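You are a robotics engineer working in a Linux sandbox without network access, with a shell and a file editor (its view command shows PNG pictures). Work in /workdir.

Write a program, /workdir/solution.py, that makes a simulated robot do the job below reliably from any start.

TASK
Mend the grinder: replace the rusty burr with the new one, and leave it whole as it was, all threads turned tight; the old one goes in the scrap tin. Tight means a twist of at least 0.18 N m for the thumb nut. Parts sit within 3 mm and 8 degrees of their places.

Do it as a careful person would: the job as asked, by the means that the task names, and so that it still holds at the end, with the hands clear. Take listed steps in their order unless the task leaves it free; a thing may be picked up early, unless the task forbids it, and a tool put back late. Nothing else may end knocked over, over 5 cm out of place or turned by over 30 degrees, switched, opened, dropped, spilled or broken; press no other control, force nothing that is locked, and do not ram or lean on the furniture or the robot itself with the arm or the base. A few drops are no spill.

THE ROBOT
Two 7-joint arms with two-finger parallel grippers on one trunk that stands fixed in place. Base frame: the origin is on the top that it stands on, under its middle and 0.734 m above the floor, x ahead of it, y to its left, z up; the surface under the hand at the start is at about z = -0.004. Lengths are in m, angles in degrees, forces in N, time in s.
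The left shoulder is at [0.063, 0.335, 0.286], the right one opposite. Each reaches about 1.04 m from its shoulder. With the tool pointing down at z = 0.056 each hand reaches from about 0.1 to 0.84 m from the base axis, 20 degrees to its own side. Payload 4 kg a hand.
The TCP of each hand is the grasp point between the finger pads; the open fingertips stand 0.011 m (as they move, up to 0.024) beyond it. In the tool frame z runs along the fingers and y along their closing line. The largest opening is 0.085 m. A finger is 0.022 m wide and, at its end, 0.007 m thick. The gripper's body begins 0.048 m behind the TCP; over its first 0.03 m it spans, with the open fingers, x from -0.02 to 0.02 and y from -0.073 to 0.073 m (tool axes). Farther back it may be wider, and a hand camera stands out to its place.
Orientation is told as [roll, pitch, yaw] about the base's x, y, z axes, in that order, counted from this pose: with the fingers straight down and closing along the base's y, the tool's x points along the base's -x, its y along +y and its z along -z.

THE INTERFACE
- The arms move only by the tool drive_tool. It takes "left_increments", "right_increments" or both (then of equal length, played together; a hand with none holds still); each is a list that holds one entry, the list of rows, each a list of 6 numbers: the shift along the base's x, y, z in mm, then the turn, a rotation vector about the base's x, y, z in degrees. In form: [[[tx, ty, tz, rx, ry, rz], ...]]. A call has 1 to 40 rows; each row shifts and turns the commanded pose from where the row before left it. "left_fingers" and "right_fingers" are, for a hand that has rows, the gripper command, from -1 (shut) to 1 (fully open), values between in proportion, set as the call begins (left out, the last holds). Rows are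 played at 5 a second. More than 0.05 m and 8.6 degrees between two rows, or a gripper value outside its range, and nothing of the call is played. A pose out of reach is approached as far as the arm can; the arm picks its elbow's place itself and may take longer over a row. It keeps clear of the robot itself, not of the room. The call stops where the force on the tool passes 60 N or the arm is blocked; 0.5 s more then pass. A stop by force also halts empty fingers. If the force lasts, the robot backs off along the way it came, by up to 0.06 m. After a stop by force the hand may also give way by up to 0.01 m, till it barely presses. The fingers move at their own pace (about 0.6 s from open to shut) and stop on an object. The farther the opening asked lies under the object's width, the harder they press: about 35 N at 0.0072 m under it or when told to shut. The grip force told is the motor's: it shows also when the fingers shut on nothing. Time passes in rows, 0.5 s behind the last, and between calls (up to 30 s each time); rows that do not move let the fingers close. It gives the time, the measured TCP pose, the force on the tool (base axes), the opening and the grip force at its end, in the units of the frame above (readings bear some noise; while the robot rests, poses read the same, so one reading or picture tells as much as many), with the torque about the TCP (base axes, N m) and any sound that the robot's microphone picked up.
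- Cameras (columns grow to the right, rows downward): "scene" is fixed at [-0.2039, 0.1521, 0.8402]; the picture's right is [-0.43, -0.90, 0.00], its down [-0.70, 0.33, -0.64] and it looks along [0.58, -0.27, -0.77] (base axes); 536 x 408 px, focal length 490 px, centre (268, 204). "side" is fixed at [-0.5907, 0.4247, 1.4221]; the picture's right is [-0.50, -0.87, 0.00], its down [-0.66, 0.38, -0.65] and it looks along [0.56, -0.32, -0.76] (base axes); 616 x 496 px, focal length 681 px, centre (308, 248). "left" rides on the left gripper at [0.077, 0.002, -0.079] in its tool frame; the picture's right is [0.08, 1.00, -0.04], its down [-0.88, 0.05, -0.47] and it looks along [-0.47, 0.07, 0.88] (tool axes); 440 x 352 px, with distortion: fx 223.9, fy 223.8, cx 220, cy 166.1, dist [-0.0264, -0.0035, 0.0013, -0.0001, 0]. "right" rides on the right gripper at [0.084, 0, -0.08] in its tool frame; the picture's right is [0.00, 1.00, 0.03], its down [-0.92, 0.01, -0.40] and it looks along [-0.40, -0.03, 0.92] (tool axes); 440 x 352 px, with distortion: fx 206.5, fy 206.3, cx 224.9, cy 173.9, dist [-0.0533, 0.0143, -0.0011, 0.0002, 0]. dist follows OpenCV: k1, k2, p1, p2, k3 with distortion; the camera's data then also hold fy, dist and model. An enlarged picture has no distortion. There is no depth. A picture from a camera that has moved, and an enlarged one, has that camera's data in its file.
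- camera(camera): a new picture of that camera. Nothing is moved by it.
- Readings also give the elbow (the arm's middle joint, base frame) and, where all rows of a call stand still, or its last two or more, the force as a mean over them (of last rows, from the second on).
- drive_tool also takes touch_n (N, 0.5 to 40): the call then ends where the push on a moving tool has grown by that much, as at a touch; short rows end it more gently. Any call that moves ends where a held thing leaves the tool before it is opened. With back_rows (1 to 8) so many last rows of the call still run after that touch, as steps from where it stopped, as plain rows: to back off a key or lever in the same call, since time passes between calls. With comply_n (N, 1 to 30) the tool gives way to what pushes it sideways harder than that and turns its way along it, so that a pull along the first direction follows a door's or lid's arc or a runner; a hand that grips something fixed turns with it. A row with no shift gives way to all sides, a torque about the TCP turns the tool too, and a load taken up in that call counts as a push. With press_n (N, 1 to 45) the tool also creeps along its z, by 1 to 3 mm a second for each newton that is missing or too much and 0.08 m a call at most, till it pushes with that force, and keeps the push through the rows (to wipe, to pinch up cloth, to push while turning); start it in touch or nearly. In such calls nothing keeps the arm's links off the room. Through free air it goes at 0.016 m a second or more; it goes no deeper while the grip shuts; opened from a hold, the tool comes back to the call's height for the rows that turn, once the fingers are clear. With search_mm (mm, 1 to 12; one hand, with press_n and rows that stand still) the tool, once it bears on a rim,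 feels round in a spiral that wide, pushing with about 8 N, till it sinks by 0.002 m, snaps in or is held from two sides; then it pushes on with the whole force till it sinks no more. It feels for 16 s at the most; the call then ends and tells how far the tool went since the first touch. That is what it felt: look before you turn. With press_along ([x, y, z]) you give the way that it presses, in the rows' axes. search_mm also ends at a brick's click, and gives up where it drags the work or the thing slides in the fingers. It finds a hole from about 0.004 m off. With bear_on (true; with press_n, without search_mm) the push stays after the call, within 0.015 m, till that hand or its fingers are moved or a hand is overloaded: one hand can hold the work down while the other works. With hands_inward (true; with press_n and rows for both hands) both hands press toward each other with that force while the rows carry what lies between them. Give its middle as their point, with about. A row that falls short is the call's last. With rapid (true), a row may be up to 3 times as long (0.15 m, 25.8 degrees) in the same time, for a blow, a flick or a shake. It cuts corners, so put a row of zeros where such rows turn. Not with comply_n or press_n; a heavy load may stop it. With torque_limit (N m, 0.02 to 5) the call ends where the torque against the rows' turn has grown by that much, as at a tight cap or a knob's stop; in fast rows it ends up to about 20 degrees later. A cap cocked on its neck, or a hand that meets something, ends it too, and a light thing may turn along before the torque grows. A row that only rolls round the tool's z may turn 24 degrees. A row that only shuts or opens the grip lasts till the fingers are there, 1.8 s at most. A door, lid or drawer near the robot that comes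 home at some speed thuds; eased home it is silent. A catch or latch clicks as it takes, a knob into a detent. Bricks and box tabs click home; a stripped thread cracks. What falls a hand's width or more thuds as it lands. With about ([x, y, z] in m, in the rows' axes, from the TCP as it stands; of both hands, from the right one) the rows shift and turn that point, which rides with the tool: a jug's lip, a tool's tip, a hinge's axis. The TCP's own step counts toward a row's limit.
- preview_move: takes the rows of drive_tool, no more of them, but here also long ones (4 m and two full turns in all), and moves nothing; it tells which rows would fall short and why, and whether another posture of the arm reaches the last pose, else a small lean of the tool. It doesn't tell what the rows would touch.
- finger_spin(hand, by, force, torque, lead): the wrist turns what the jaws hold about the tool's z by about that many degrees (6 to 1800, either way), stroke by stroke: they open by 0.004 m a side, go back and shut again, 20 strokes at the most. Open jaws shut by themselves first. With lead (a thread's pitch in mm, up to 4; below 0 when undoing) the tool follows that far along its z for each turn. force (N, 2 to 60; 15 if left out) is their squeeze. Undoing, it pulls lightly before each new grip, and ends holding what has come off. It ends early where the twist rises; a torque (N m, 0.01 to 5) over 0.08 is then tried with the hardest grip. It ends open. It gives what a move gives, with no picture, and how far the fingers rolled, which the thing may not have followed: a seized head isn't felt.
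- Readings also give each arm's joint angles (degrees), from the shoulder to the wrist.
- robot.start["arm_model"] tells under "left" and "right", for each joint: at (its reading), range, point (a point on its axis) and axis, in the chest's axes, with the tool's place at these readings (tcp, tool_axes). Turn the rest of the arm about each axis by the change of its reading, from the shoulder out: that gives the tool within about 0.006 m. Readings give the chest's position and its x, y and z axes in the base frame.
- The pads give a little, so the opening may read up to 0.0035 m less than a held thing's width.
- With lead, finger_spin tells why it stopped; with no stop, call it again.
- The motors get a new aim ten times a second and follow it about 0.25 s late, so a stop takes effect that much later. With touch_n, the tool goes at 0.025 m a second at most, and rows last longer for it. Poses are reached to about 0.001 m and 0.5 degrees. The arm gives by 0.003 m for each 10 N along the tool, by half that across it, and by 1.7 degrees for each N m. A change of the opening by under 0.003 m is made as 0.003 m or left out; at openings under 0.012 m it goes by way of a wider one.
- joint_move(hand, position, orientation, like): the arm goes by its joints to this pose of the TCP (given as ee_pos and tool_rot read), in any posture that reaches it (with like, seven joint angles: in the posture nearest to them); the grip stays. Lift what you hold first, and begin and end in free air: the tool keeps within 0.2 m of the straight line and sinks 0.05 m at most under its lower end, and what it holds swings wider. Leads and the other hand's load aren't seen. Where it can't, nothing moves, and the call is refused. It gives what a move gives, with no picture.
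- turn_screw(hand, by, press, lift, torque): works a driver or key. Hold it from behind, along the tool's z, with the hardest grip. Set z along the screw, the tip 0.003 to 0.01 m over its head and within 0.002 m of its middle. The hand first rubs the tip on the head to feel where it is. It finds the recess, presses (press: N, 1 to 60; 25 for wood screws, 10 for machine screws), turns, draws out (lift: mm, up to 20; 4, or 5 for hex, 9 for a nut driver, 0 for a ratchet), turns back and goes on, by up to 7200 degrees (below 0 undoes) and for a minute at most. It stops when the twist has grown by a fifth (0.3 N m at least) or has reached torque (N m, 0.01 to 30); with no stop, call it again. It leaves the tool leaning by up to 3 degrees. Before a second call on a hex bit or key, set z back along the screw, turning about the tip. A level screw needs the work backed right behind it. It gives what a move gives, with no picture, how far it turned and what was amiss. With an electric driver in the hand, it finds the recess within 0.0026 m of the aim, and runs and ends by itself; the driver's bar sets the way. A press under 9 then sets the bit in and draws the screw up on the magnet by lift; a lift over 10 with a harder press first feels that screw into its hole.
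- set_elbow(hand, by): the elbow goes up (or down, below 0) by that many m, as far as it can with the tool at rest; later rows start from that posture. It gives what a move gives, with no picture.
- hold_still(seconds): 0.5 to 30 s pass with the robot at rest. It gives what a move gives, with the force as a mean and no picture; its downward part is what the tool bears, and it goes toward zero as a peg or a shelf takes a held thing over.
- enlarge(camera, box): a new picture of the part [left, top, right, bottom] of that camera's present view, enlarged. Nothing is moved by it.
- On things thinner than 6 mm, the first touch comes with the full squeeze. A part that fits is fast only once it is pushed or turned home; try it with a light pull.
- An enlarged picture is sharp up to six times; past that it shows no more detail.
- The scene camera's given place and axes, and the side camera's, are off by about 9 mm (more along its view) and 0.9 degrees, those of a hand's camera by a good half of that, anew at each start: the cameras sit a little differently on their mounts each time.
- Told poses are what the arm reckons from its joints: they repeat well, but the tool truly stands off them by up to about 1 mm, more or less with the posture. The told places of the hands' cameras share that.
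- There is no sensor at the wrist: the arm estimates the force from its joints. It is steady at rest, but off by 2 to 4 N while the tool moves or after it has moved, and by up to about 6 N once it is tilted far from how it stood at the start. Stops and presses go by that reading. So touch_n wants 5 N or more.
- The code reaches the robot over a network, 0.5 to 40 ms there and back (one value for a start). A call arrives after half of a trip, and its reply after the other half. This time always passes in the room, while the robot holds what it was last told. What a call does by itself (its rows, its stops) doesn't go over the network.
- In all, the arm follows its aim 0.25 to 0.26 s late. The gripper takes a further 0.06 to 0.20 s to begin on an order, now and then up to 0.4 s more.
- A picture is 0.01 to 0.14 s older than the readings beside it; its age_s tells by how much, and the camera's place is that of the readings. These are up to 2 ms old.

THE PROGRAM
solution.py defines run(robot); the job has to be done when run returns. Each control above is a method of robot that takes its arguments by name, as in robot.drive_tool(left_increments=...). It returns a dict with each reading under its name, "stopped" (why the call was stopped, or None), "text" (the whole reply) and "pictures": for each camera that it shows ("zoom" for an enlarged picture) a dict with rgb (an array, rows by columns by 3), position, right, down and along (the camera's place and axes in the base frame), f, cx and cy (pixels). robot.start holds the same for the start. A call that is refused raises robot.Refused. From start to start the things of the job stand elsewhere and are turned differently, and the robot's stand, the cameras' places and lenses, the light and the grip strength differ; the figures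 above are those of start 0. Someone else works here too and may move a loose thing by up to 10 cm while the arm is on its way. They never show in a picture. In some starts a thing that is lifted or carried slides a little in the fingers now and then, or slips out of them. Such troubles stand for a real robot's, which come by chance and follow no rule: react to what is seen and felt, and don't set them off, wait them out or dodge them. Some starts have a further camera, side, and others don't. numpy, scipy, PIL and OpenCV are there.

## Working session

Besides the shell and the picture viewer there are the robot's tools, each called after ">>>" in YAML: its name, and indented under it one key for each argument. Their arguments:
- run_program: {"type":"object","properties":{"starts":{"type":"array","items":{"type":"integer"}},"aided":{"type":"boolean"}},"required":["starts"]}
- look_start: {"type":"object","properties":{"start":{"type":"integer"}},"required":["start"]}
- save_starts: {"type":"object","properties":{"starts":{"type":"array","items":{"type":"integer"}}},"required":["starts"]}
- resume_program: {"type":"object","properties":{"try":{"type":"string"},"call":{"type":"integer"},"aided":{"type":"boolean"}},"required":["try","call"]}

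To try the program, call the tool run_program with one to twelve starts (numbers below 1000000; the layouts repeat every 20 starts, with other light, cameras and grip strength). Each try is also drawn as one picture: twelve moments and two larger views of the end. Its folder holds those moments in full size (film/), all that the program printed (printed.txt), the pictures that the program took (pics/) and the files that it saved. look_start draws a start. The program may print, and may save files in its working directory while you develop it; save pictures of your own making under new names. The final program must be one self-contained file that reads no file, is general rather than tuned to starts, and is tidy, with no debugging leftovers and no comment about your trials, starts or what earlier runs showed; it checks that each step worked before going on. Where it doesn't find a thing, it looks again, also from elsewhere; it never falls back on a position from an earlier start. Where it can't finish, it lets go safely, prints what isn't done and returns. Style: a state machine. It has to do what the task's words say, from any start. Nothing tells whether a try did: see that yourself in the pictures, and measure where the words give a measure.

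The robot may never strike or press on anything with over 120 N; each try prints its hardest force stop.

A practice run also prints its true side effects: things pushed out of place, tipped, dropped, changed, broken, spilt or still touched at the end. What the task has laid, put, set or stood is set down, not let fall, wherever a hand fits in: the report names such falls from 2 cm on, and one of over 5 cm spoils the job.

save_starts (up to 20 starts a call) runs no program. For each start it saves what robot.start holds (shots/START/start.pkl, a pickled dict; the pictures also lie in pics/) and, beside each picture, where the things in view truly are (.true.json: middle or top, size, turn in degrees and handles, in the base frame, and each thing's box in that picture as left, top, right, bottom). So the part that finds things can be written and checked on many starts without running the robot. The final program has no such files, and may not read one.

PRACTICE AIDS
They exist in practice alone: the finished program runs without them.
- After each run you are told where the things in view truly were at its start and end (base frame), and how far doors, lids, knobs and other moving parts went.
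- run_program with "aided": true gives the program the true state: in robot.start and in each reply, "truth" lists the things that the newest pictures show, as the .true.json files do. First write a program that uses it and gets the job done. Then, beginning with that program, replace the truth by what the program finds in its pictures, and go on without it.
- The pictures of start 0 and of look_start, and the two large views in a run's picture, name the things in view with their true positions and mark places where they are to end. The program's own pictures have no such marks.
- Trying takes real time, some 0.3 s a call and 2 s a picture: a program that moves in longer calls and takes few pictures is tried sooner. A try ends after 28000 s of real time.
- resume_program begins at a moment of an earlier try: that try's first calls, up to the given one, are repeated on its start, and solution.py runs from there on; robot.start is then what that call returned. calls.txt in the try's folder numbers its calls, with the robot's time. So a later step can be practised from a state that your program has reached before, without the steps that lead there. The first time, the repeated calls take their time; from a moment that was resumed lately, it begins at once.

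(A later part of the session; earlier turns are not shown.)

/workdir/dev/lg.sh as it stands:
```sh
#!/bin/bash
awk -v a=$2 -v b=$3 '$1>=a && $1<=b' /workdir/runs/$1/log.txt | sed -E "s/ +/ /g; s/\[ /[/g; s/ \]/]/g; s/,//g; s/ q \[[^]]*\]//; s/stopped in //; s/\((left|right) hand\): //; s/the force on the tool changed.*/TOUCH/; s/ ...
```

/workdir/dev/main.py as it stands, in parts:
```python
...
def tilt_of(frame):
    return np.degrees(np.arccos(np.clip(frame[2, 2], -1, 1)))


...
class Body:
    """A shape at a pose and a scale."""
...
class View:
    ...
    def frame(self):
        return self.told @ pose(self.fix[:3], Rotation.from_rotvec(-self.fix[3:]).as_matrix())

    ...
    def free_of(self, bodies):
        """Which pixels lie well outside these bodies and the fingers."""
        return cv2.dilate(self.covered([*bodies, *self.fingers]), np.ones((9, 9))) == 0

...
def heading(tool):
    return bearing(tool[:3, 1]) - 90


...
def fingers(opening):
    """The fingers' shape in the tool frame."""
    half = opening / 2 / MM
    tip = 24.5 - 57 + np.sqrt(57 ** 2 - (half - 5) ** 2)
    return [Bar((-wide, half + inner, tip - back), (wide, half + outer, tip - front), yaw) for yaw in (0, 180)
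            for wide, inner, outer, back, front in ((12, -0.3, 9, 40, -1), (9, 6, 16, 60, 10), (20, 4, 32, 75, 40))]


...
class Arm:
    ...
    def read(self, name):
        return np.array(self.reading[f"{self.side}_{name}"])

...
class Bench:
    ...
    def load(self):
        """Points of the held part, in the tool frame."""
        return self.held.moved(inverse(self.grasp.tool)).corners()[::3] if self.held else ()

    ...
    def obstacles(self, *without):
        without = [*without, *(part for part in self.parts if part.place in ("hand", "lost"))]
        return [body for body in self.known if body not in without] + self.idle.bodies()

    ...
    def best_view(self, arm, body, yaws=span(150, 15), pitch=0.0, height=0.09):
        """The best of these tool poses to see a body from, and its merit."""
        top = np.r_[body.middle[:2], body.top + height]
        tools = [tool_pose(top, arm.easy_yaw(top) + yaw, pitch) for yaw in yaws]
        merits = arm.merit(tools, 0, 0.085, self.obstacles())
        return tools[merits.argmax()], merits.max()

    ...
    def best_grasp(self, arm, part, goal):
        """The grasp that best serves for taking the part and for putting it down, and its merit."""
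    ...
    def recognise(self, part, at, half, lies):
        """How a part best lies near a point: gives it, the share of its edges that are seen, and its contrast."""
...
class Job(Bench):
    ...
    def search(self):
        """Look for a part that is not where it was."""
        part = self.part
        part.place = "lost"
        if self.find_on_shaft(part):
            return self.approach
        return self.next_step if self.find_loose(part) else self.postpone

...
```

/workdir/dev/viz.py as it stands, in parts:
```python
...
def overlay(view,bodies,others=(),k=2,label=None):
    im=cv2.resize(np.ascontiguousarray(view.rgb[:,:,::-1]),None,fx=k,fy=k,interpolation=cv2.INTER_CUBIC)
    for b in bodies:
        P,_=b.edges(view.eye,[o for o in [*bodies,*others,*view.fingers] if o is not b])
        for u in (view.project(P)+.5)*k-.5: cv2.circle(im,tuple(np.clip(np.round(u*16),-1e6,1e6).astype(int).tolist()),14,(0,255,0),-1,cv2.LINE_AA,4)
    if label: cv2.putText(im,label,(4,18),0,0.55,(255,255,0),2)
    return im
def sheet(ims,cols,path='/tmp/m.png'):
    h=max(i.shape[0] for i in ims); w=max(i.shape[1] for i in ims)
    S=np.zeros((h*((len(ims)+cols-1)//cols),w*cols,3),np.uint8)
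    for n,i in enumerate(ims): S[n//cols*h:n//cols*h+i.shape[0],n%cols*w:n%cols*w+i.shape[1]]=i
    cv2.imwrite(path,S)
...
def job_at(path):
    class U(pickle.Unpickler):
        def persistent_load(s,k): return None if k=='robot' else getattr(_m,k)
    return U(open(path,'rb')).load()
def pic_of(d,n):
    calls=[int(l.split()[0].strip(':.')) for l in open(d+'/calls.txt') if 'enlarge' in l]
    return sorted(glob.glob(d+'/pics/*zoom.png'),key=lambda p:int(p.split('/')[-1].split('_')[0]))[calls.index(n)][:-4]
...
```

View /workdir/runs/027_start52/film.png

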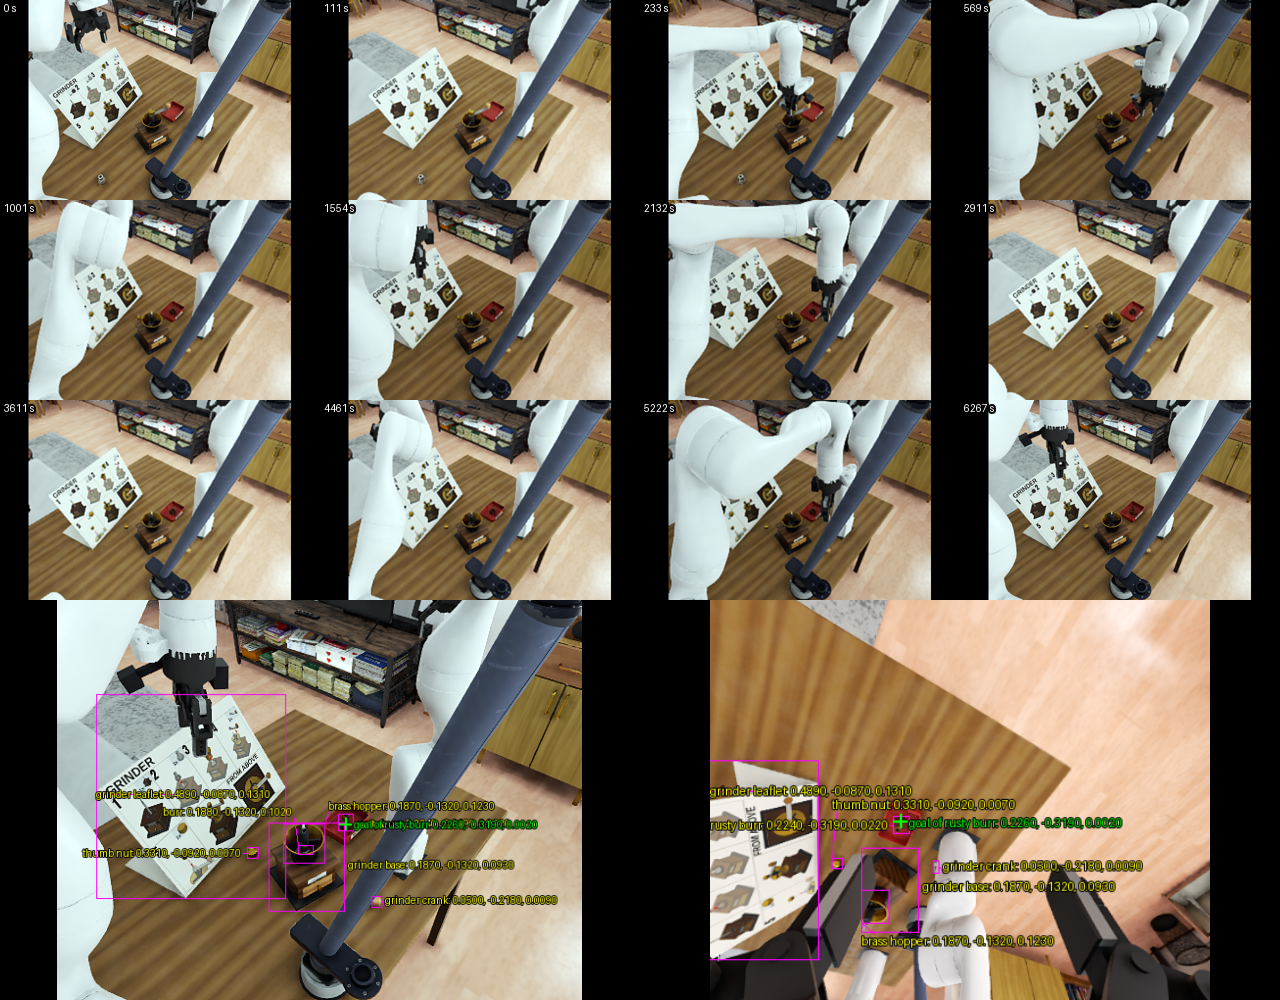

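```bash
cd /workdir/dev && cat viz.py && cat pal3.py && ls ../runs/027_start52/state | head -80 | tr '\n' ' '
```

```text
import sys; sys.path.insert(0,'/workdir/dev')
from main import *
import json,pickle,glob
np.set_printoptions(precision=2,suppress=True,linewidth=200)
def load(path,fix,fingers=()):
    p=json.load(open(path+'.json')); p['rgb']=cv2.imread(path+'.png')[:,:,::-1].copy(); return View(p,fix,1.0,fingers)
def overlay(view,bodies,others=(),k=2,label=None):
    im=cv2.resize(np.ascontiguousarray(view.rgb[:,:,::-1]),None,fx=k,fy=k,interpolation=cv2.INTER_CUBIC)
    for b in bodies:
        P,_=b.edges(view.eye,[o for o in [*bodies,*others,*view.fingers] if o is not b])
        for u in (view.project(P)+.5)*k-.5: cv2.circle(im,tuple(np.clip(np.round(u*16),-1e6,1e6).astype(int).tolist()),14,(0,255,0),-1,cv2.LINE_AA,4)
    if label: cv2.putText(im,label,(4,18),0,0.55,(255,255,0),2)
    return im
def sheet(ims,cols,path='/tmp/m.png'):
    h=max(i.shape[0] for i in ims); w=max(i.shape[1] for i in ims)
    S=np.zeros((h*((len(ims)+cols-1)//cols),w*cols,3),np.uint8)
    for n,i in enumerate(ims): S[n//cols*h:n//cols*h+i.shape[0],n%cols*w:n%cols*w+i.shape[1]]=i
    cv2.imwrite(path,S)
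import main as _m
def job_at(path):
    class U(pickle.Unpickler):
        def persistent_load(s,k): return None if k=='robot' else getattr(_m,k)
    return U(open(path,'rb')).load()
def pic_of(d,n):
    calls=[int(l.split()[0].strip(':.')) for l in open(d+'/calls.txt') if 'enlarge' in l]
    return sorted(glob.glob(d+'/pics/*zoom.png'),key=lambda p:int(p.split('/')[-1].split('_')[0]))[calls.index(n)][:-4]
SH={'thumb nut':'NUT','grinder crank':'CRANK','brass hopper':'HOPPER','burr':'BURR','grinder base':'BASE'}
def fit_at(run,n):
    d='/workdir/runs/'+run; r=pickle.load(open(d+'/fits/%03d.pkl'%n,'rb'))
    return load(pic_of(d,n),r['fix'],[Body(fingers(r['opening']),r['tool'])]),Body(getattr(_m,SH[r['name']]),r['frame'],r['scale']),r
Bar.pieces=cached_property(lambda s:[s.corners()]); Bar.pieces.__set_name__(Bar,"pieces")
def upd(j):
    j.visited=[]
    j.known[0]=Limb(STAND,pose())
    for p,q in zip(j.parts,grinder_parts()):
        for k,v in q.__dict__.items(): p.__dict__.setdefault(k,v)
        p.lies=q.lies; p.__class__=type(q)
    return j
def bname(b): return getattr(b,'name',None) or next((k for k in 'STAND LEAFLET TIN CASE BASE'.split() if getattr(_m,k) is b.shape),'idle')
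import pal,main
from pal import *
pal.tints=lambda v:v.colours; pal.palette=main.palette
for run in sys.argv[1:] or RUNS:
    for e in episodes(run):
        if e['part']!='crank': continue
        j=e['job']; part=j.part; part.place='lost'; part.palettes=[e['fg']] if part is not j.new else [main.palette(np.array(STEEL))]; j.backdrop=e['bg']; tr=e['truth']; c0=np.array(tr['centre']); o=[]
        def at(n):
            v=e['V'](n)
            if j.arm.side[0]!=v.side: j.arm,j.idle=j.idle,j.arm; j.idle.bodies=lambda:[]
            return v
        for n in e['wide'][:12]:
            v=at(n)
            if v.shows(v.project(c0),15):
                S=j.likely_spots([v],part); d=[norm((s-c0)[:2]) for s in S]; o.append('%s/%d'%(np.argmin(d)+1 if d and min(d)<.8*part.radius else '-',len(S)))
        best=None
        for n in e['close']:
            v=e['V'](n); u=v.project(c0)
            if v.shows(u,100) and part.radius*v.f/norm(c0-v.eye)<190 and (best is None or norm(c0-v.eye)<best[0]-.01): best=(norm(c0-v.eye),n)
        r=''
        if best:
            v=at(best[1]); j.arm.look=lambda *a:v
            b,s,col=j.recognise(part,c0+[.005,-.004,0],0.007+0.4*part.radius,part.lies+part.leans); c=b.moved(pose()).corners()
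            r='d%.2f s%.2f c%.2f tilt %.0f/%d err %s'%(best[0],s,col,tilt_of(b.frame),tr['tilt'],((carry(b.frame,(c.min(0)+c.max(0))/2)-c0)*1000).round().astype(int))
        print(run[-2:],e['part'],*o,r,flush=True)
000_start.pkl 006_survey.pkl 048_measure.pkl 078_approach.pkl 082_grip.pkl 085_unscrew.pkl 1130_postpone.pkl 1130_recover.pkl 1133_approach.pkl 1133_search.pkl 126_lift.pkl 128_set_down.pkl 134_check.pkl 1352_postpone.pkl 1352_recover.pkl 1355_approach.pkl 1355_search.pkl 135_approach.pkl 139_grip.pkl 142_lift.pkl 144_set_down.pkl 150_check.pkl 151_approach.pkl 1527_postpone.pkl 1527_recover.pkl 1530_approach.pkl 1530_search.pkl 156_grip.pkl 159_lift.pkl 161_set_down.pkl 167_check.pkl 168_approach.pkl 1727_postpone.pkl 1727_recover.pkl 172_grip.pkl 1730_approach.pkl 1730_search.pkl 175_lift.pkl 177_set_down.pkl 187_check.pkl 189_approach.pkl 1913_postpone.pkl 1913_recover.pkl 1916_approach.pkl 1916_search.pkl 195_grip.pkl 198_lift.pkl 200_mount.pkl 2087_give_up.pkl 2087_postpone.pkl 211_check.pkl 212_approach.pkl 215_grip.pkl 218_lift.pkl 220_mount.pkl 229_check.pkl 230_approach.pkl 234_grip.pkl 237_lift.pkl 239_mount.pkl 240_recover.pkl 243_approach.pkl 243_search.pkl 424_postpone.pkl 424_recover.pkl 427_approach.pkl 427_search.pkl 592_postpone.pkl 592_recover.pkl 595_approach.pkl 595_search.pkl 766_postpone.pkl 766_recover.pkl 769_approach.pkl 769_search.pkl 942_postpone.pkl 942_recover.pkl 945_approach.pkl 945_search.pkl 
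```

```bash
cd /workdir && bash dev/lg.sh 027_start52 244 300 130 | grep -v "fit recog" | head -50; for r in 027_start43:236:260 027_start47:157:165 027_start47:203:212; do IFS=: read a b c <<< $r; echo == $a; bash dev/lg.sh $a $b $c 170 | grep -v "fit recog"; done
```

```text
244 465  l 8 [64.6 -119.5 387.] [-0.1 0.7 22.3] F [-0.3 -1.1 -0.4] Mz -0.2 w 34.8 0.1 
245 467  l 8 [54.3 -63.6 386.1] [-0.2 2.0 63.8] F [0.2 -1.7 -1.3] Mz -0.15 w 34.8 0.0 
246 469  l 8 [43.9 -81. 387.] [-0.1 3.6 105.0] F [0.1 -0.4 -0.4] Mz -0.13 w 34.8 0.0 
247 471  l 7 [32.5 -142.7 386.1] [0.0 5.1 139.4] F [-1.6 -2.4 1.1] Mz -0.21 w 34.8 0.2 
248 473  l 7 [29.8 -156.9 237.] [0.1 5.1 146.5] F [0.5 -0.3 0.7] Mz -0.12 w 34.8 0.1 
257 504  l 8 [29.9 -156.7 446.6] [0.1 5.1 146.5] F [-2.1 -0.4 0.3] Mz -0.31 w 34.8 0.0 
258 506  l 8 [34.8 -71. 447.] [0.1 5.1 106.5] F [0.1 -0.9 -1.6] Mz -0.18 w 34.8 0.0 
259 508  l 8 [35.3 -71. 446.9] [0.1 5.0 66.3] F [-0.4 -0.2 -1.2] Mz -0.28 w 34.8 0.0 
260 510  l 7 [30.4 -139.8 446.3] [0.1 4.9 33.2] F [-1.8 0.9 -1.7] Mz -0.25 w 34.8 0.2 
261 512  l 7 [29.8 -157.2 296.4] [-0.1 5.0 26.6] F [0.0 -0.2 0.2] Mz -0.09 w 34.8 0.0 
269 538  l 8 [31.5 -122.8 446.7] [-0.1 5.0 39.9] F [-0.2 0.7 0.1] Mz -0.2 w 34.8 0.1 
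270 540  l 7 [35.5 -63.1 447.3] [0.1 5.2 72.9] F [-0.4 -0.6 -2.1] Mz -0.22 w 34.8 0.0 
271 542  l 7 [34.8 -71.2 446.3] [-0.2 5.0 106.3] F [-1.4 -0.3 -1.7] Mz -0.13 w 34.8 0.1 
272 544  l 7 [30.2 -139.6 446.9] [-0.1 4.9 139.7] F [-0.7 -0.5 -0.1] Mz -0.28 w 34.8 0.1 
273 546  l 7 [30. -156.9 296.6] [0.1 5.0 146.5] F [0.5 -0.2 0.5] Mz -0.15 w 34.8 0.0 
282 575  l 1 {f: 1.0} [29.9 -156.9 296.8] [0.1 5.0 146.5] F [0.5 -0.4 0.5] Mz -0.13 w 85.3 0.0 
283 578  l 11 [128.1 -131.1 130.6] [0.2 20.0 173.3] F [-1.9 -0.3 0.5] Mz -0.18 w 85.3 0.0 
285 597  l 29 [469.3 220. 430.] [0.2 28.1 -179.8] F [-0.5 -1.9 -0.1] Mz -0.14 w 85.3 0.1 
293 621  l 1 {f: 1.0} [469.3 220. 430.1] [0.2 28.1 -179.7] F [-0.4 -2.0 -0.2] Mz -0.14 w 85.3 0.0 
294 626  l 20 [866.3 351.2 68.3] [0.2 20.2 -178.4] F [-1.1 -0.8 -0.7] Mz -0.22 w 85.3 0.0 
296 642  l 1 {f: 1.0} [866.3 351.4 68.4] [0.2 20.2 -178.4] F [-1.3 -0.7 -0.7] Mz -0.23 w 85.3 0.1 
297 645  l 13 [751.2 342.8 64.9] [0.2 20.3 121.1] F [0.1 -0.3 -1.0] Mz -0.21 w 85.3 0.1 
299 663  l 8 [645.3 269.4 183.3] [0.1 13.4 140.8] F [-0.1 -1.4 -1.0] Mz -0.2 w 85.3 0.1 
300 665  l 8 [510.6 215.3 326.1] [0.0 5.5 164.3] F [0.8 1.2 0.4] Mz -0.29 w 85.3 0.1 
== 027_start43
236 453 fit sight_in_hand brass hopper 0.78 [362.9 -38.8 30.8] yaw -159.2 tilt 0.3 ERR [-0.1 0. -0.8] yaw -24 tilt(true) 0
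236 453 fit sight_in_hand brass hopper 0.79 [362.9 -38.8 30.8] yaw -159.3 tilt 0.3 ERR [-0.1 0. -0.8] yaw -24 tilt(true) 0
236 453 STATE mount hopper left cpu 33
237 461  l 33 [624. 86.7 290.9] [0.4 0.2 28.9] F [-1.1 -0.2 -3.5] Mz 0.04 w 19.2 43.0 
238 461 fit sight grinder base 0.90 [602.4 41.3 -8.1] yaw 93.0 tilt 0.0 ERR [-0.6 -0.7 0.2] yaw -1 tilt(true) 0
239 463  l 4 [602.7 40.9 290.6] [0.4 0.2 28.9] F [-1.8 0.3 -2.1] Mz -0.17 w 19.2 42.7 
240 464  l 3 [603. 41. 278.] [0.4 0.2 28.9] F [-1.0 -0.7 -1.9] Mz -0.25 w 19.2 42.9 
241 464 fit sight_in_hand brass hopper 0.78 [602.3 40.6 193.2] yaw 25.5 tilt 0.2 ERR [0.5 -0.4 -0.3] yaw -28 tilt(true) 0
241 464 fit sight_in_hand brass hopper 0.78 [602.3 40.6 193.2] yaw 25.5 tilt 0.2 ERR [0.5 -0.4 -0.3] yaw -28 tilt(true) 0
242 466  l 4 [603.3 41.9 269.8] [0.1 0.2 31.5] F [-2.3 -1.3 -2.5] Mz -0.07 w 19.2 42.8 
243 475  l 40 {touch_n: 6} [603. 41.5 161.6] [0.1 0.2 31.5] F [-0.7 -0.6 0.5] Mz -0.12 w 19.2 42.7 ["row 39 TOUCH
244 476  l 1 {f: -0.19} [603. 41.5 161.7] [0.1 0.2 31.5] F [-0.7 -0.8 2.6] Mz -0.12 w 34.7 0.0 
245 478  l 9 [602.7 41.3 246.1] [0.1 0.2 31.5] F [-2.0 0.0 -0.3] Mz -0.03 w 34.7 0.0 
245 478 STATE check hopper left cpu 35
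246 478 fit sight brass hopper 0.77 [602.5 41.1 76.7] yaw 39.9 tilt 0.0 ERR [-0.5 0.1 -0.8] yaw -15 tilt(true) 0
246 478 TROUBLE check Trouble(the hopper does not sit in its place) [(check 1713)]
246 478 STATE recover hopper left cpu 35
247 480  l 2 [602.6 41.3 246.] [0.1 0.2 31.5] F [-2.0 -0.1 -0.4] Mz -0.02 w 34.7 0.0 
248 480  l 1 {f: -0.18} [602.6 41.3 246.] [0.1 0.2 31.5] F [-2.0 0.0 -0.4] Mz -0.02 w 34.7 0.1 
249 482  l 4 [602.8 41.4 270.1] [0.1 0.2 31.5] F [-1.1 0.1 -1.4] Mz -0.27 w 34.7 0.1 
249 482 STATE approach hopper left cpu 35
250 482  l 1 {f: -0.19} [602.8 41.4 270.] [0.1 0.2 31.5] F [-1.1 0.2 -1.4] Mz -0.27 w 34.7 0.1 
251 491  l 40 [603. 41.1 244.9] [0.1 -0.1 -80.1] F [0.2 0.1 -0.1] Mz -0.18 w 34.7 0.1 
252 491 fit sight brass hopper 0.77 [602.6 40.9 77.] yaw 39.9 tilt 0.0 ERR [-0.4 -0.1 -0.5] yaw -15 tilt(true) 0
253 491 fit sight brass hopper 0.84 [602.6 40.9 77.] yaw 54.1 tilt 0.0 ERR [-0.4 -0.1 -0.5] yaw -1 tilt(true) 0
253 491 STATE grip hopper left cpu 36
254 493  l 4 [603.3 41.3 244.2] [0.1 0.1 -66.0] F [-1.5 0.0 -1.0] Mz -0.2 w 34.7 0.0 
255 498  l 5 {touch_n: 9} [602.8 41.4 160.4] [0.1 0.1 -66.0] F [-0.3 -0.3 2.1] Mz 0.0 w 34.7 0.1 
256 499  l 1 {f: -1.0} [602.6 41.4 161.5] [0.1 0.1 -66.0] F [-1.8 -0.9 1.3] Mz -0.1 w 19.5 42.9 
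256 499 STATE lift hopper left cpu 36
257 504  l 10 {touch_n: 10} [602.6 41.3 280.3] [0.1 0.1 -66.0] F [-0.8 -0.8 -6.2] Mz -0.17 w 19.5 42.7 
258 504 fit sight_in_hand brass hopper 0.89 [602.4 40.9 195.6] yaw 54.2 tilt 0.1 ERR [-0.6 -0.1 -0.9] yaw -1 tilt(true) 0
258 504 fit sight_in_hand brass hopper 0.89 [602.4 40.9 195.6] yaw 54.2 tilt 0.1 ERR [-0.6 -0.1 -0.9] yaw -1 tilt(true) 0
258 504 STATE mount hopper left cpu 37
259 508  l 8 [571.5 3. 290.] [-0.2 0.2 -91.7] F [-0.8 -1.4 -2.8] Mz 0.02 w 19.5 43.3 
260 508 fit sight grinder base 0.93 [602.9 41.3 -8.2] yaw 93.0 tilt 0.0 ERR [-0.1 -0.7 0.1] yaw -1 tilt(true) 0
== 027_start47
157 296 fit sight brass hopper 0.88 [488.4 6.8 78.3] yaw -1.8 tilt 0.0 ERR [0.4 -0.2 0.4] yaw -120 tilt(true) 0
157 296 STATE grip hopper right cpu 25
158 298  r 3 [488.4 6.3 250.1] [-0.2 -0.1 118.0] F [-0.4 -1.0 0.2] Mz -0.05 w 35.4 0.1 
159 302  r 5 {touch_n: 9} [488.6 7.1 163.9] [-0.2 -0.1 118.0] F [-0.9 -0.2 1.2] Mz -0.03 w 35.4 0.0 
160 303  r 1 {f: -1.0} [488.6 7.2 163.8] [-0.1 -0.1 118.5] F [-0.5 -0.5 0.9] Mz 0.12 w 19.7 39.6 
160 303 STATE lift hopper right cpu 25
161 306  r 11 {touch_n: 10} [488.3 7. 200.8] [-0.2 -0.1 118.5] F [-0.9 -0.7 -3.9] Mz -0.18 w 5.4 38.9 [row 4 the held thing left the tool; the commanded pose is now the m
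161 306 TROUBLE lift Trouble(row 4 the held thing left the tool; the commanded pose is now the measured one) [(lift 1571) (rise 824) (move 821) (go 815)]
161 306 STATE recover hopper right cpu 25
162 306  r 2 [488.3 7. 200.8] [-0.2 -0.1 118.5] F [-1.0 -0.7 -3.3] Mz -0.19 w 5.4 38.5 
163 308  r 33 {touch_n: 7} [488.3 7. 200.8] [-0.2 -0.1 118.5] F [-0.9 -0.8 -2.7] Mz -0.18 w 5.4 39.1 ["row 3 TOUCH
164 308  r 1 {f: -0.18} [488.4 7. 200.9] [-0.2 -0.1 118.5] F [-0.9 -0.9 -0.1] Mz -0.15 w 34.7 0.1 
165 310  r 6 [488.3 6.9 270.1] [-0.1 -0.1 118.5] F [-0.3 -0.5 0.9] Mz -0.08 w 34.7 0.1 
165 310 STATE approach hopper right cpu 25
165 310 STATE search hopper right cpu 25
== 027_start47
203 380 fit sight burr 0.59 [488. 7.3 77.8] yaw 0.0 tilt 0.0 ERR [1. -0.7 -0.4] yaw -118 tilt(true) 0
203 380 STATE grip rusty burr right cpu 32
204 381  r 3 [480. 9.6 213.6] [0.2 30.0 165.3] F [1.5 -2.6 -0.7] Mz -0.01 w 32.3 0.1 
205 385  r 5 {touch_n: 9} [480.3 9. 127.8] [0.2 30.0 165.3] F [0.6 -1.7 1.1] Mz 0.15 w 32.3 0.1 
206 386  r 1 {f: -1.0} [480.3 9.3 128.] [0.2 30.0 164.8] F [0.9 -0.8 0.5] Mz 0.0 w 17.3 40.1 
206 386 STATE lift rusty burr right cpu 32
207 390  r 11 {touch_n: 10} [479.1 9. 193.8] [0.1 29.9 164.7] F [-4.1 -5.2 2.6] Mz 0.02 w 5.1 38.4 ["row 6 TOUCH
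207 390 TROUBLE lift Trouble("row 6 TOUCH
207 390 STATE recover rusty burr right cpu 32
208 391  r 2 [479.1 9. 193.8] [0.2 29.9 164.7] F [-4.0 -5.1 2.7] Mz 0.01 w 5.1 39.3 
209 392  r 33 {touch_n: 7} [479. 9. 193.8] [0.1 30.0 164.7] F [-0.5 -3.0 -0.6] Mz 0.0 w 5.1 38.4 ["row 3 TOUCH
210 393  r 1 {f: -0.23} [480.5 9.1 193.8] [0.1 30.0 165.2] F [-1.0 -1.9 0.1] Mz -0.09 w 32.6 0.1 
211 395  r 6 [479.9 8.9 270.1] [0.1 30.0 165.2] F [0.7 -2.0 -0.4] Mz -0.03 w 32.6 0.0 
211 395 STATE approach rusty burr right cpu 32
211 395 STATE search rusty burr right cpu 32
212 396  r 1 {f: 1.0} [479.9 8.8 269.9] [0.1 30.0 165.2] F [0.7 -2.1 -0.4] Mz -0.01 w 85.3 0.1 
```

```bash
cd /workdir && grep "brass hopper" runs/027_start43/log.txt | sed -E "s/ +/ /g" | cut -c1-140; cat tools/mont.py | head -20; grep -h "fit measure brass" runs/02[157]*/log.txt | sed -E "s/ +/ /g" | awk '{print $7, $(NF-2)}' | tr '\n' ';'
```

```text
 75 134 fit measure brass hopper 0.83 [602.6 41.8 77.2] yaw 28.2 tilt 0.5 ERR [-0.2 -0.5 -0.4] yaw -66 tilt(true) 0
 78 151 fit sight brass hopper 0.64 [602.7 41.5 76.8] yaw 28.2 tilt 0.0 ERR [-0.3 -0.5 -0.7] yaw -66 tilt(true) 0
153 304 fit sight brass hopper 0.75 [602.8 41.2 76.6] yaw 28.2 tilt 0.0 ERR [-0.2 -0.8 -0.9] yaw -66 tilt(true) 0
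175 339 fit sight brass hopper 0.74 [602.9 41.4 76.7] yaw 28.2 tilt 0.0 ERR [-0.1 -0.6 -0.8] yaw -66 tilt(true) 0
176 339 fit sight brass hopper 0.78 [602.9 41.4 76.8] yaw 45.0 tilt 0.0 ERR [-0.1 -0.6 -0.8] yaw -49 tilt(true) 0
181 353 fit sight_in_hand brass hopper 0.75 [602.6 40.9 195.7] yaw 47.3 tilt 0.1 ERR [-0.4 -0.1 -0.8] yaw -45 tilt(true) 0
181 353 fit sight_in_hand brass hopper 0.75 [602.6 40.9 195.7] yaw 47.3 tilt 0.1 ERR [-0.4 -0.1 -0.8] yaw -45 tilt(true) 0
183 360 fit sight_in_hand brass hopper 0.75 [362.4 -38.6 35.4] yaw 180.0 tilt 0.2 ERR [ 0.5 0.3 -0.2] yaw -45 tilt(true) 0
183 360 fit sight_in_hand brass hopper 0.75 [362.4 -38.6 35.4] yaw 180.0 tilt 0.2 ERR [ 0.5 0.3 -0.2] yaw -45 tilt(true) 0
188 369 fit sight brass hopper 0.75 [362.4 -39.1 -8.9] yaw -174.3 tilt 0.0 ERR [ 0.4 -0.1 -0.4] yaw -39 tilt(true) 0
231 444 fit sight brass hopper 0.80 [362. -39.1 -8.7] yaw -158.6 tilt 0.0 ERR [ 0. -0.1 -0.2] yaw -24 tilt(true) 0
236 453 fit sight_in_hand brass hopper 0.78 [362.9 -38.8 30.8] yaw -159.2 tilt 0.3 ERR [-0.1 0. -0.8] yaw -24 tilt(true) 0
236 453 fit sight_in_hand brass hopper 0.79 [362.9 -38.8 30.8] yaw -159.3 tilt 0.3 ERR [-0.1 0. -0.8] yaw -24 tilt(true) 0
241 464 fit sight_in_hand brass hopper 0.78 [602.3 40.6 193.2] yaw 25.5 tilt 0.2 ERR [ 0.5 -0.4 -0.3] yaw -28 tilt(true) 0
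241 464 fit sight_in_hand brass hopper 0.78 [602.3 40.6 193.2] yaw 25.5 tilt 0.2 ERR [ 0.5 -0.4 -0.3] yaw -28 tilt(true) 0
246 478 fit sight brass hopper 0.77 [602.5 41.1 76.7] yaw 39.9 tilt 0.0 ERR [-0.5 0.1 -0.8] yaw -15 tilt(true) 0
252 491 fit sight brass hopper 0.77 [602.6 40.9 77. ] yaw 39.9 tilt 0.0 ERR [-0.4 -0.1 -0.5] yaw -15 tilt(true) 0
253 491 fit sight brass hopper 0.84 [602.6 40.9 77. ] yaw 54.1 tilt 0.0 ERR [-0.4 -0.1 -0.5] yaw -1 tilt(true) 0
258 504 fit sight_in_hand brass hopper 0.89 [602.4 40.9 195.6] yaw 54.2 tilt 0.1 ERR [-0.6 -0.1 -0.9] yaw -1 tilt(true) 0
258 504 fit sight_in_hand brass hopper 0.89 [602.4 40.9 195.6] yaw 54.2 tilt 0.1 ERR [-0.6 -0.1 -0.9] yaw -1 tilt(true) 0
263 510 fit sight_in_hand brass hopper 0.89 [602.9 41.1 192.7] yaw 28.5 tilt 0.1 ERR [-0.2 -0.9 -0.8] yaw -0 tilt(true) 0
263 510 fit sight_in_hand brass hopper 0.89 [602.9 41.1 192.7] yaw 28.5 tilt 0.1 ERR [-0.2 -0.9 -0.8] yaw -0 tilt(true) 0
268 524 fit sight brass hopper 0.83 [602.9 41.3 77. ] yaw 28.1 tilt 0.0 ERR [-0.1 -0.7 -0.6] yaw -1 tilt(true) 0
278 544 fit sight brass hopper 0.76 [603. 41.2 77. ] yaw 28.1 tilt 0.0 ERR [-0. -0.8 -0.5] yaw -1 tilt(true) 0
320 621 fit sight brass hopper 0.84 [603.2 41.3 76.8] yaw 28.1 tilt 0.0 ERR [ 0.2 -0.7 -0.7] yaw -1 tilt(true) 0
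import sys,glob
from PIL import Image, ImageDraw
def mont(files,out,cols=3,scale=1.0):
    ims=[Image.open(f).convert('RGB') for f in files]
    W=int(max(i.size[0] for i in ims)*scale);H=int(max(i.size[1] for i in ims)*scale)
    rows=(len(ims)+cols-1)//cols
    m=Image.new('RGB',(W*cols,H*rows))
    for k,(im,f) in enumerate(zip(ims,files)):
        im=im.resize((int(im.size[0]*scale),int(im.size[1]*scale)),Image.LANCZOS)
        ImageDraw.Draw(im).text((3,3),'/'.join(f.split('/')[-3:]).replace('/pics',''),fill=(0,255,0))
        m.paste(im,((k%cols)*W,(k//cols)*H))
    m.save(out)
if __name__=='__main__':
    mont(sys.argv[4:],sys.argv[1],int(sys.argv[2]),float(sys.argv[3]))
0.90 120;0.89 120;0.90 121;0.82 -0;0.85 120;0.86 -121;0.86 0;0.76 122;0.91 -1;0.91 121;0.87 -120;0.83 -66;0.87 -121;0.87 119;0.90 -121;0.89 -120;0.85 -121;0.86 121;
```

```bash
cd /workdir && ls runs/027_start43/fits/07*.jpg; grep -n enlarge runs/027_start43/calls.txt | sed -n 18,24p | cut -c1-120; cd dev; python - <<'E'
from viz import *
d='/workdir/runs/027_start43'
ims=[cv2.imread(pic_of(d,n)+'.png') for n in (73,75,176)]+[cv2.imread(d+'/fits/075.jpg')]
sheet(ims,2)
E
```

```text
runs/027_start43/fits/074.jpg
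runs/027_start43/fits/075.jpg
runs/027_start43/fits/078.jpg
runs/027_start43/fits/079.jpg
73:73 138.7 s enlarge
74:74 140.2 s enlarge
75:75 141.1 s enlarge
78:78 150.7 s enlarge
79:79 151.1 s enlarge
143:143 280.1 s enlarge
145:145 288.2 s enlarge
```

View /tmp/m.png

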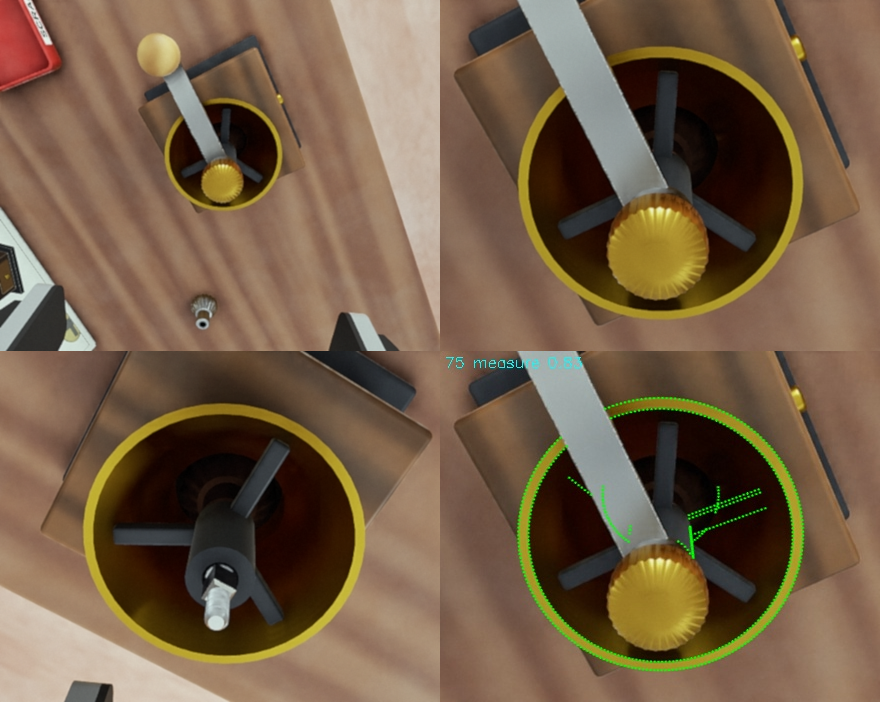

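```bash
cd /workdir/dev && cat > slips.py <<'E'
import glob,re,pickle,sys,numpy as np
np.set_printoptions(precision=0,suppress=True)
N={'thumb nut':'thumb nut','crank':'grinder crank','hopper':'brass hopper','rusty burr':'rusty burr','new burr':'burr'}
for d in sorted(glob.glob('/workdir/runs/%s_start*'%sys.argv[1])):
    try: L=open(d+'/log.txt').read().split('\n')
    except: continue
    if any('TEST DROP' in l for l in L): continue
    part=None;prev=None;cur=None;held=False
    for l in L:
        w=l.split()
        if 'STATE' in l:
            part=' '.join(w[4:-3]); st=w[3]
            if st=='lift': held=True
            if st in('check','approach'): held=False
        m=re.search(r'drive \w (\d+) .*?\[([-\d. ]+)\].* w ([\d.]+)',l)
        if m:
            prev,cur=cur,(np.array(m.group(2).split(),float),float(m.group(3)))
            if held and prev and prev[1]>10 and cur[1]<prev[1]-5:
                n=int(w[0]); held=False; T=None
                for f in sorted(glob.glob(d+'/fits/*.pkl'),key=lambda f:int(re.search(r'fits/(\d+)',f).group(1))):
                    if int(re.search(r'fits/(\d+)',f).group(1))>n:
                        t=pickle.load(open(f,'rb'))['truth'].get(N[part])
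                        if t and t['n']>n: T=t;break
                r=re.search(r'row (\d+)',l)
                print(d.split('/')[-1],n,part,st,'row',r and r.group(1),'/',m.group(1),prev[0],'->',cur[0],'rests',T and (np.array(T['centre'])*1000,T['tilt']))
E
python slips.py '0*'
```

```text
018_start0 91 thumb nut lift row 3 / 3 [202. -15. 208.] -> [202. -15. 223.] rests None
019_start0 198 hopper mount row 5 / 21 [362. 126. 118.] -> [362. 127. 278.] rests (array([362., 126.,  35.]), 0)
021_start0 169 new burr mount row 4 / 15 [255. 103.  84.] -> [211. 136. 127.] rests (array([229., 117.,  15.]), 0)
021_start0 205 hopper lift row 5 / 5 [361. 127.  78.] -> [362. 127. 118.] rests (array([364., 127.,  35.]), 0)
021_start0 237 crank mount row 14 / 23 [222. 227.  62.] -> [273. 131. 192.] rests (array([282., 174.,   8.]), 74)
021_start1 275 thumb nut screw_on row None / 1 [247.  26. 215.] -> [247.  26. 215.] rests (array([246.,  26., 195.]), 0)
021_start2 258 thumb nut screw_on row None / 1 [468.  16. 207.] -> [468.  16. 207.] rests (array([469.,  16., 189.]), 0)
021_start2 310 thumb nut screw_on row None / 1 [468.  15. 208.] -> [468.  16. 208.] rests (array([469.,  16., 189.]), 0)
021_start3 228 thumb nut screw_on row None / 1 [601.  42. 204.] -> [602.  43. 204.] rests (array([603.,  42., 185.]), 0)
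021_start4 77 thumb nut set_down row 9 / 21 [439. -45. 214.] -> [349. -36. 199.] rests None
021_start5 302 thumb nut screw_on row None / 1 [ 56. 194. 201.] -> [ 56. 194. 201.] rests (array([ 55., 194., 183.]), 0)
021_start5 379 thumb nut screw_on row None / 1 [ 54. 193. 201.] -> [ 54. 193. 201.] rests (array([ 55., 194., 183.]), 0)
021_start5 452 thumb nut screw_on row None / 1 [ 55. 194. 201.] -> [ 55. 194. 201.] rests (array([ 55., 194., 183.]), 0)
021_start5 531 thumb nut screw_on row None / 1 [ 56. 194. 201.] -> [ 56. 194. 201.] rests (array([ 55., 194., 183.]), 0)
021_start5 628 thumb nut screw_on row None / 1 [ 56. 194. 202.] -> [ 56. 194. 202.] rests (array([ 55., 194., 183.]), 0)
021_start5 711 thumb nut screw_on row None / 1 [ 55. 194. 201.] -> [ 55. 194. 201.] rests (array([ 55., 194., 183.]), 0)
021_start5 786 thumb nut screw_on row None / 1 [ 56. 194. 200.] -> [ 56. 194. 200.] rests (array([ 55., 194., 183.]), 0)
021_start5 849 thumb nut screw_on row None / 1 [ 56. 194. 202.] -> [ 55. 194. 202.] rests (array([ 55., 193., 183.]), 0)
021_start5 936 thumb nut screw_on row None / 1 [ 54. 193. 200.] -> [ 54. 193. 200.] rests (array([ 55., 194., 183.]), 0)
021_start7 112 hopper lift row 9 / 11 [488.   7. 164.] -> [489.   8. 275.] rests (array([487.,   8., 119.]), 0)
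021_start7 227 thumb nut screw_on row None / 1 [488.   8. 205.] -> [488.   8. 205.] rests (array([488.,   8., 186.]), 0)
022_start10 226 thumb nut screw_on row None / 1 [488.  53. 199.] -> [488.  54. 199.] rests (array([490.,  53., 180.]), 0)
022_start11 141 rusty burr lift row 5 / 11 [240. -34. 134.] -> [240. -34. 187.] rests (array([237., -38., 165.]), 0)
022_start11 181 new burr mount row 12 / 21 [182. 253.  87.] -> [250. 109. 297.] rests (array([250., 115.,  12.]), 107)
022_start8 115 hopper lift row 3 / 10 [ 349. -224.  160.] -> [ 348. -221.  187.] rests (array([ 350., -222.,  210.]), 1)
022_start9 130 rusty burr lift row 7 / 11 [478. 166. 134.] -> [478. 166. 225.] rests (array([483., 172., 102.]), 0)
022_start9 206 crank mount row 4 / 28 [521. -31.  62.] -> [521. -30. 194.] rests (array([503., -42.,  10.]), 0)
022_start9 285 thumb nut screw_on row None / 1 [484. 171. 212.] -> [483. 171. 211.] rests (array([483., 172., 192.]), 0)
025_start16 315 thumb nut screw_on row None / 1 [170. -83. 198.] -> [170. -83. 198.] rests (array([169., -83., 179.]), 0)
025_start17 317 thumb nut screw_on row None / 1 [210. -78. 211.] -> [210. -78. 212.] rests (array([210., -77., 192.]), 0)
025_start18 493 thumb nut screw_on row None / 1 [  53. -190.  192.] -> [  52. -190.  192.] rests (array([  54., -189.,  173.]), 0)
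025_start19 344 thumb nut screw_on row None / 1 [204. -18. 207.] -> [203. -18. 207.] rests (array([204., -18., 188.]), 0)
025_start25 403 thumb nut screw_on row None / 1 [ 56. 194. 201.] -> [ 56. 194. 201.] rests (array([ 55., 194., 183.]), 0)
025_start26 324 thumb nut screw_on row None / 1 [210. -26. 202.] -> [210. -26. 202.] rests (array([211., -26., 183.]), 0)
025_start28 167 rusty burr set_down row 16 / 24 [ 354. -216.  244.] -> [ 641. -148.  220.] rests (array([ 668., -185.,   10.]), 107)
025_start28 374 thumb nut screw_on row None / 1 [ 350. -221.  202.] -> [ 351. -222.  202.] rests (array([ 350., -223.,  182.]), 0)
025_start31 308 thumb nut screw_on row None / 1 [236. -40. 213.] -> [236. -39. 213.] rests (array([236., -39., 193.]), 0)
027_start40 333 thumb nut screw_on row None / 1 [201. -15. 201.] -> [201. -15. 201.] rests (array([202., -15., 183.]), 0)
027_start41 315 thumb nut screw_on row None / 1 [245.  26. 214.] -> [245.  26. 214.] rests (array([246.,  26., 195.]), 0)
027_start42 122 thumb nut set_down row 6 / 21 [468.  16. 228.] -> [348.  60. 213.] rests (array([376., 105.,   1.]), 0)
027_start42 166 hopper lift row 3 / 11 [469.  16. 164.] -> [469.  16. 189.] rests (array([469.,  16., 120.]), 0)
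027_start42 262 hopper lift row 5 / 5 [340. 323.  76.] -> [340. 323. 117.] rests (array([252., 379.,  29.]), 71)
027_start43 293 thumb nut lift row 2 / 5 [423.  41.  18.] -> [424.  41.  39.] rests (array([424.,  40.,   1.]), 0)
027_start43 332 thumb nut screw_on row None / 1 [603.  43. 204.] -> [603.  43. 204.] rests (array([603.,  42., 185.]), 0)
027_start44 286 thumb nut screw_on row None / 1 [438. -45. 193.] -> [439. -45. 193.] rests (array([440., -45., 173.]), 0)
027_start45 331 crank lift row 3 / 5 [255. 194.  22.] -> [254. 194.  56.] rests (array([273., 165.,   9.]), 0)
027_start45 399 thumb nut screw_on row None / 1 [ 54. 193. 201.] -> [ 55. 193. 201.] rests (array([ 55., 194., 183.]), 0)
027_start47 161 hopper lift row 4 / 11 [489.   7. 164.] -> [488.   7. 201.] rests (array([487.,   7., 119.]), 0)
027_start47 176 hopper lift row 4 / 11 [489.   6. 164.] -> [489.   7. 200.] rests (array([488.,   8., 119.]), 0)
027_start47 207 rusty burr lift row 6 / 11 [480.   9. 128.] -> [479.   9. 194.] rests (array([487.,   7.,  98.]), 0)
027_start47 334 thumb nut screw_on row None / 1 [487.   8. 205.] -> [487.   8. 205.] rests (array([487.,   7., 187.]), 0)
027_start49 282 thumb nut screw_on row None / 1 [483. 172. 211.] -> [483. 172. 211.] rests (array([483., 172., 192.]), 0)
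027_start50 269 thumb nut screw_on row None / 1 [489.  53. 199.] -> [489.  55. 199.] rests (array([490.,  54., 180.]), 0)
027_start52 240 crank mount row 9 / 24 [  27. -174.   64.] -> [  71. -164.  244.] rests (array([  50., -218.,    9.]), 90)
```

```bash
cd /workdir/dev && cat > t52.py <<'E'
from viz import *
d='/workdir/runs/027_start52'
j=job_at(d+'/state/243_search.pkl'); part=j.part; part.place='lost'
ims=[]
for n in (251,266,276,321):
    r=pickle.load(open(d+'/fits/%03d.pkl'%n,'rb'))
    v=load(pic_of(d,n),r['fix'],[Body(fingers(r['opening']),r['tool'])]); v.white=j.arm.white
    j.arm.look=lambda *a:v
    c0=np.array(r['truth']['grinder crank']['centre'])
    b,s,c=j.recognise(part,c0+[.01,.01,0],0.8*part.radius,part.lies)
    print(n,s,c,b.middle,tilt_of(b.frame))
    free=v.free_of(j.obstacles(j.tin,j.case,j.base))
    o=overlay(v,[b],k=1); o[~free]//=2; ims+= [o]
for arm in (j.arm,j.idle):
    print(arm.side,[round(j.best_view(arm,b,pitch=p,height=h)[1],2) for p,h in ((20, 0.04), (0, 0.05), (20, 0.10), (0, 0.15))])
part.place='table'; part.frame=b.frame
for arm in (j.arm,j.idle):
    g,m=j.best_grasp(arm,part,'grinder'); print(m,(part.frame@g.tool)[:3,3],heading(part.frame@g.tool),tilt_of(g.rest))
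sheet(ims,2)
E
python t52.py
```

```text
251 0.7303102625298329 0.44356212133742184 [ 0.05 -0.22  0.01] 79.94912222933576
266 0.6866028708133971 0.4961400568720076 [ 0.05 -0.21  0.01] 96.70424118217967
276 0.7708830548926014 0.44943446383123276 [ 0.05 -0.22  0.01] 81.13724383149855
321 0.7613065326633166 0.17315202691423542 [ 0.05 -0.21  0.01] 88.20089909568495
left [np.float64(-0.18), np.float64(0.05), np.float64(-0.1), np.float64(-0.0)]
right [np.float64(-0.37), np.float64(-0.9), np.float64(-1.15), np.float64(-3.51)]
0.613670909536259 [ 0.03 -0.19  0.03] 34.13121391745611 23.999999999999957
0.0 [ 0.06 -0.26  0.01] 89.29328629111657 0.0
```

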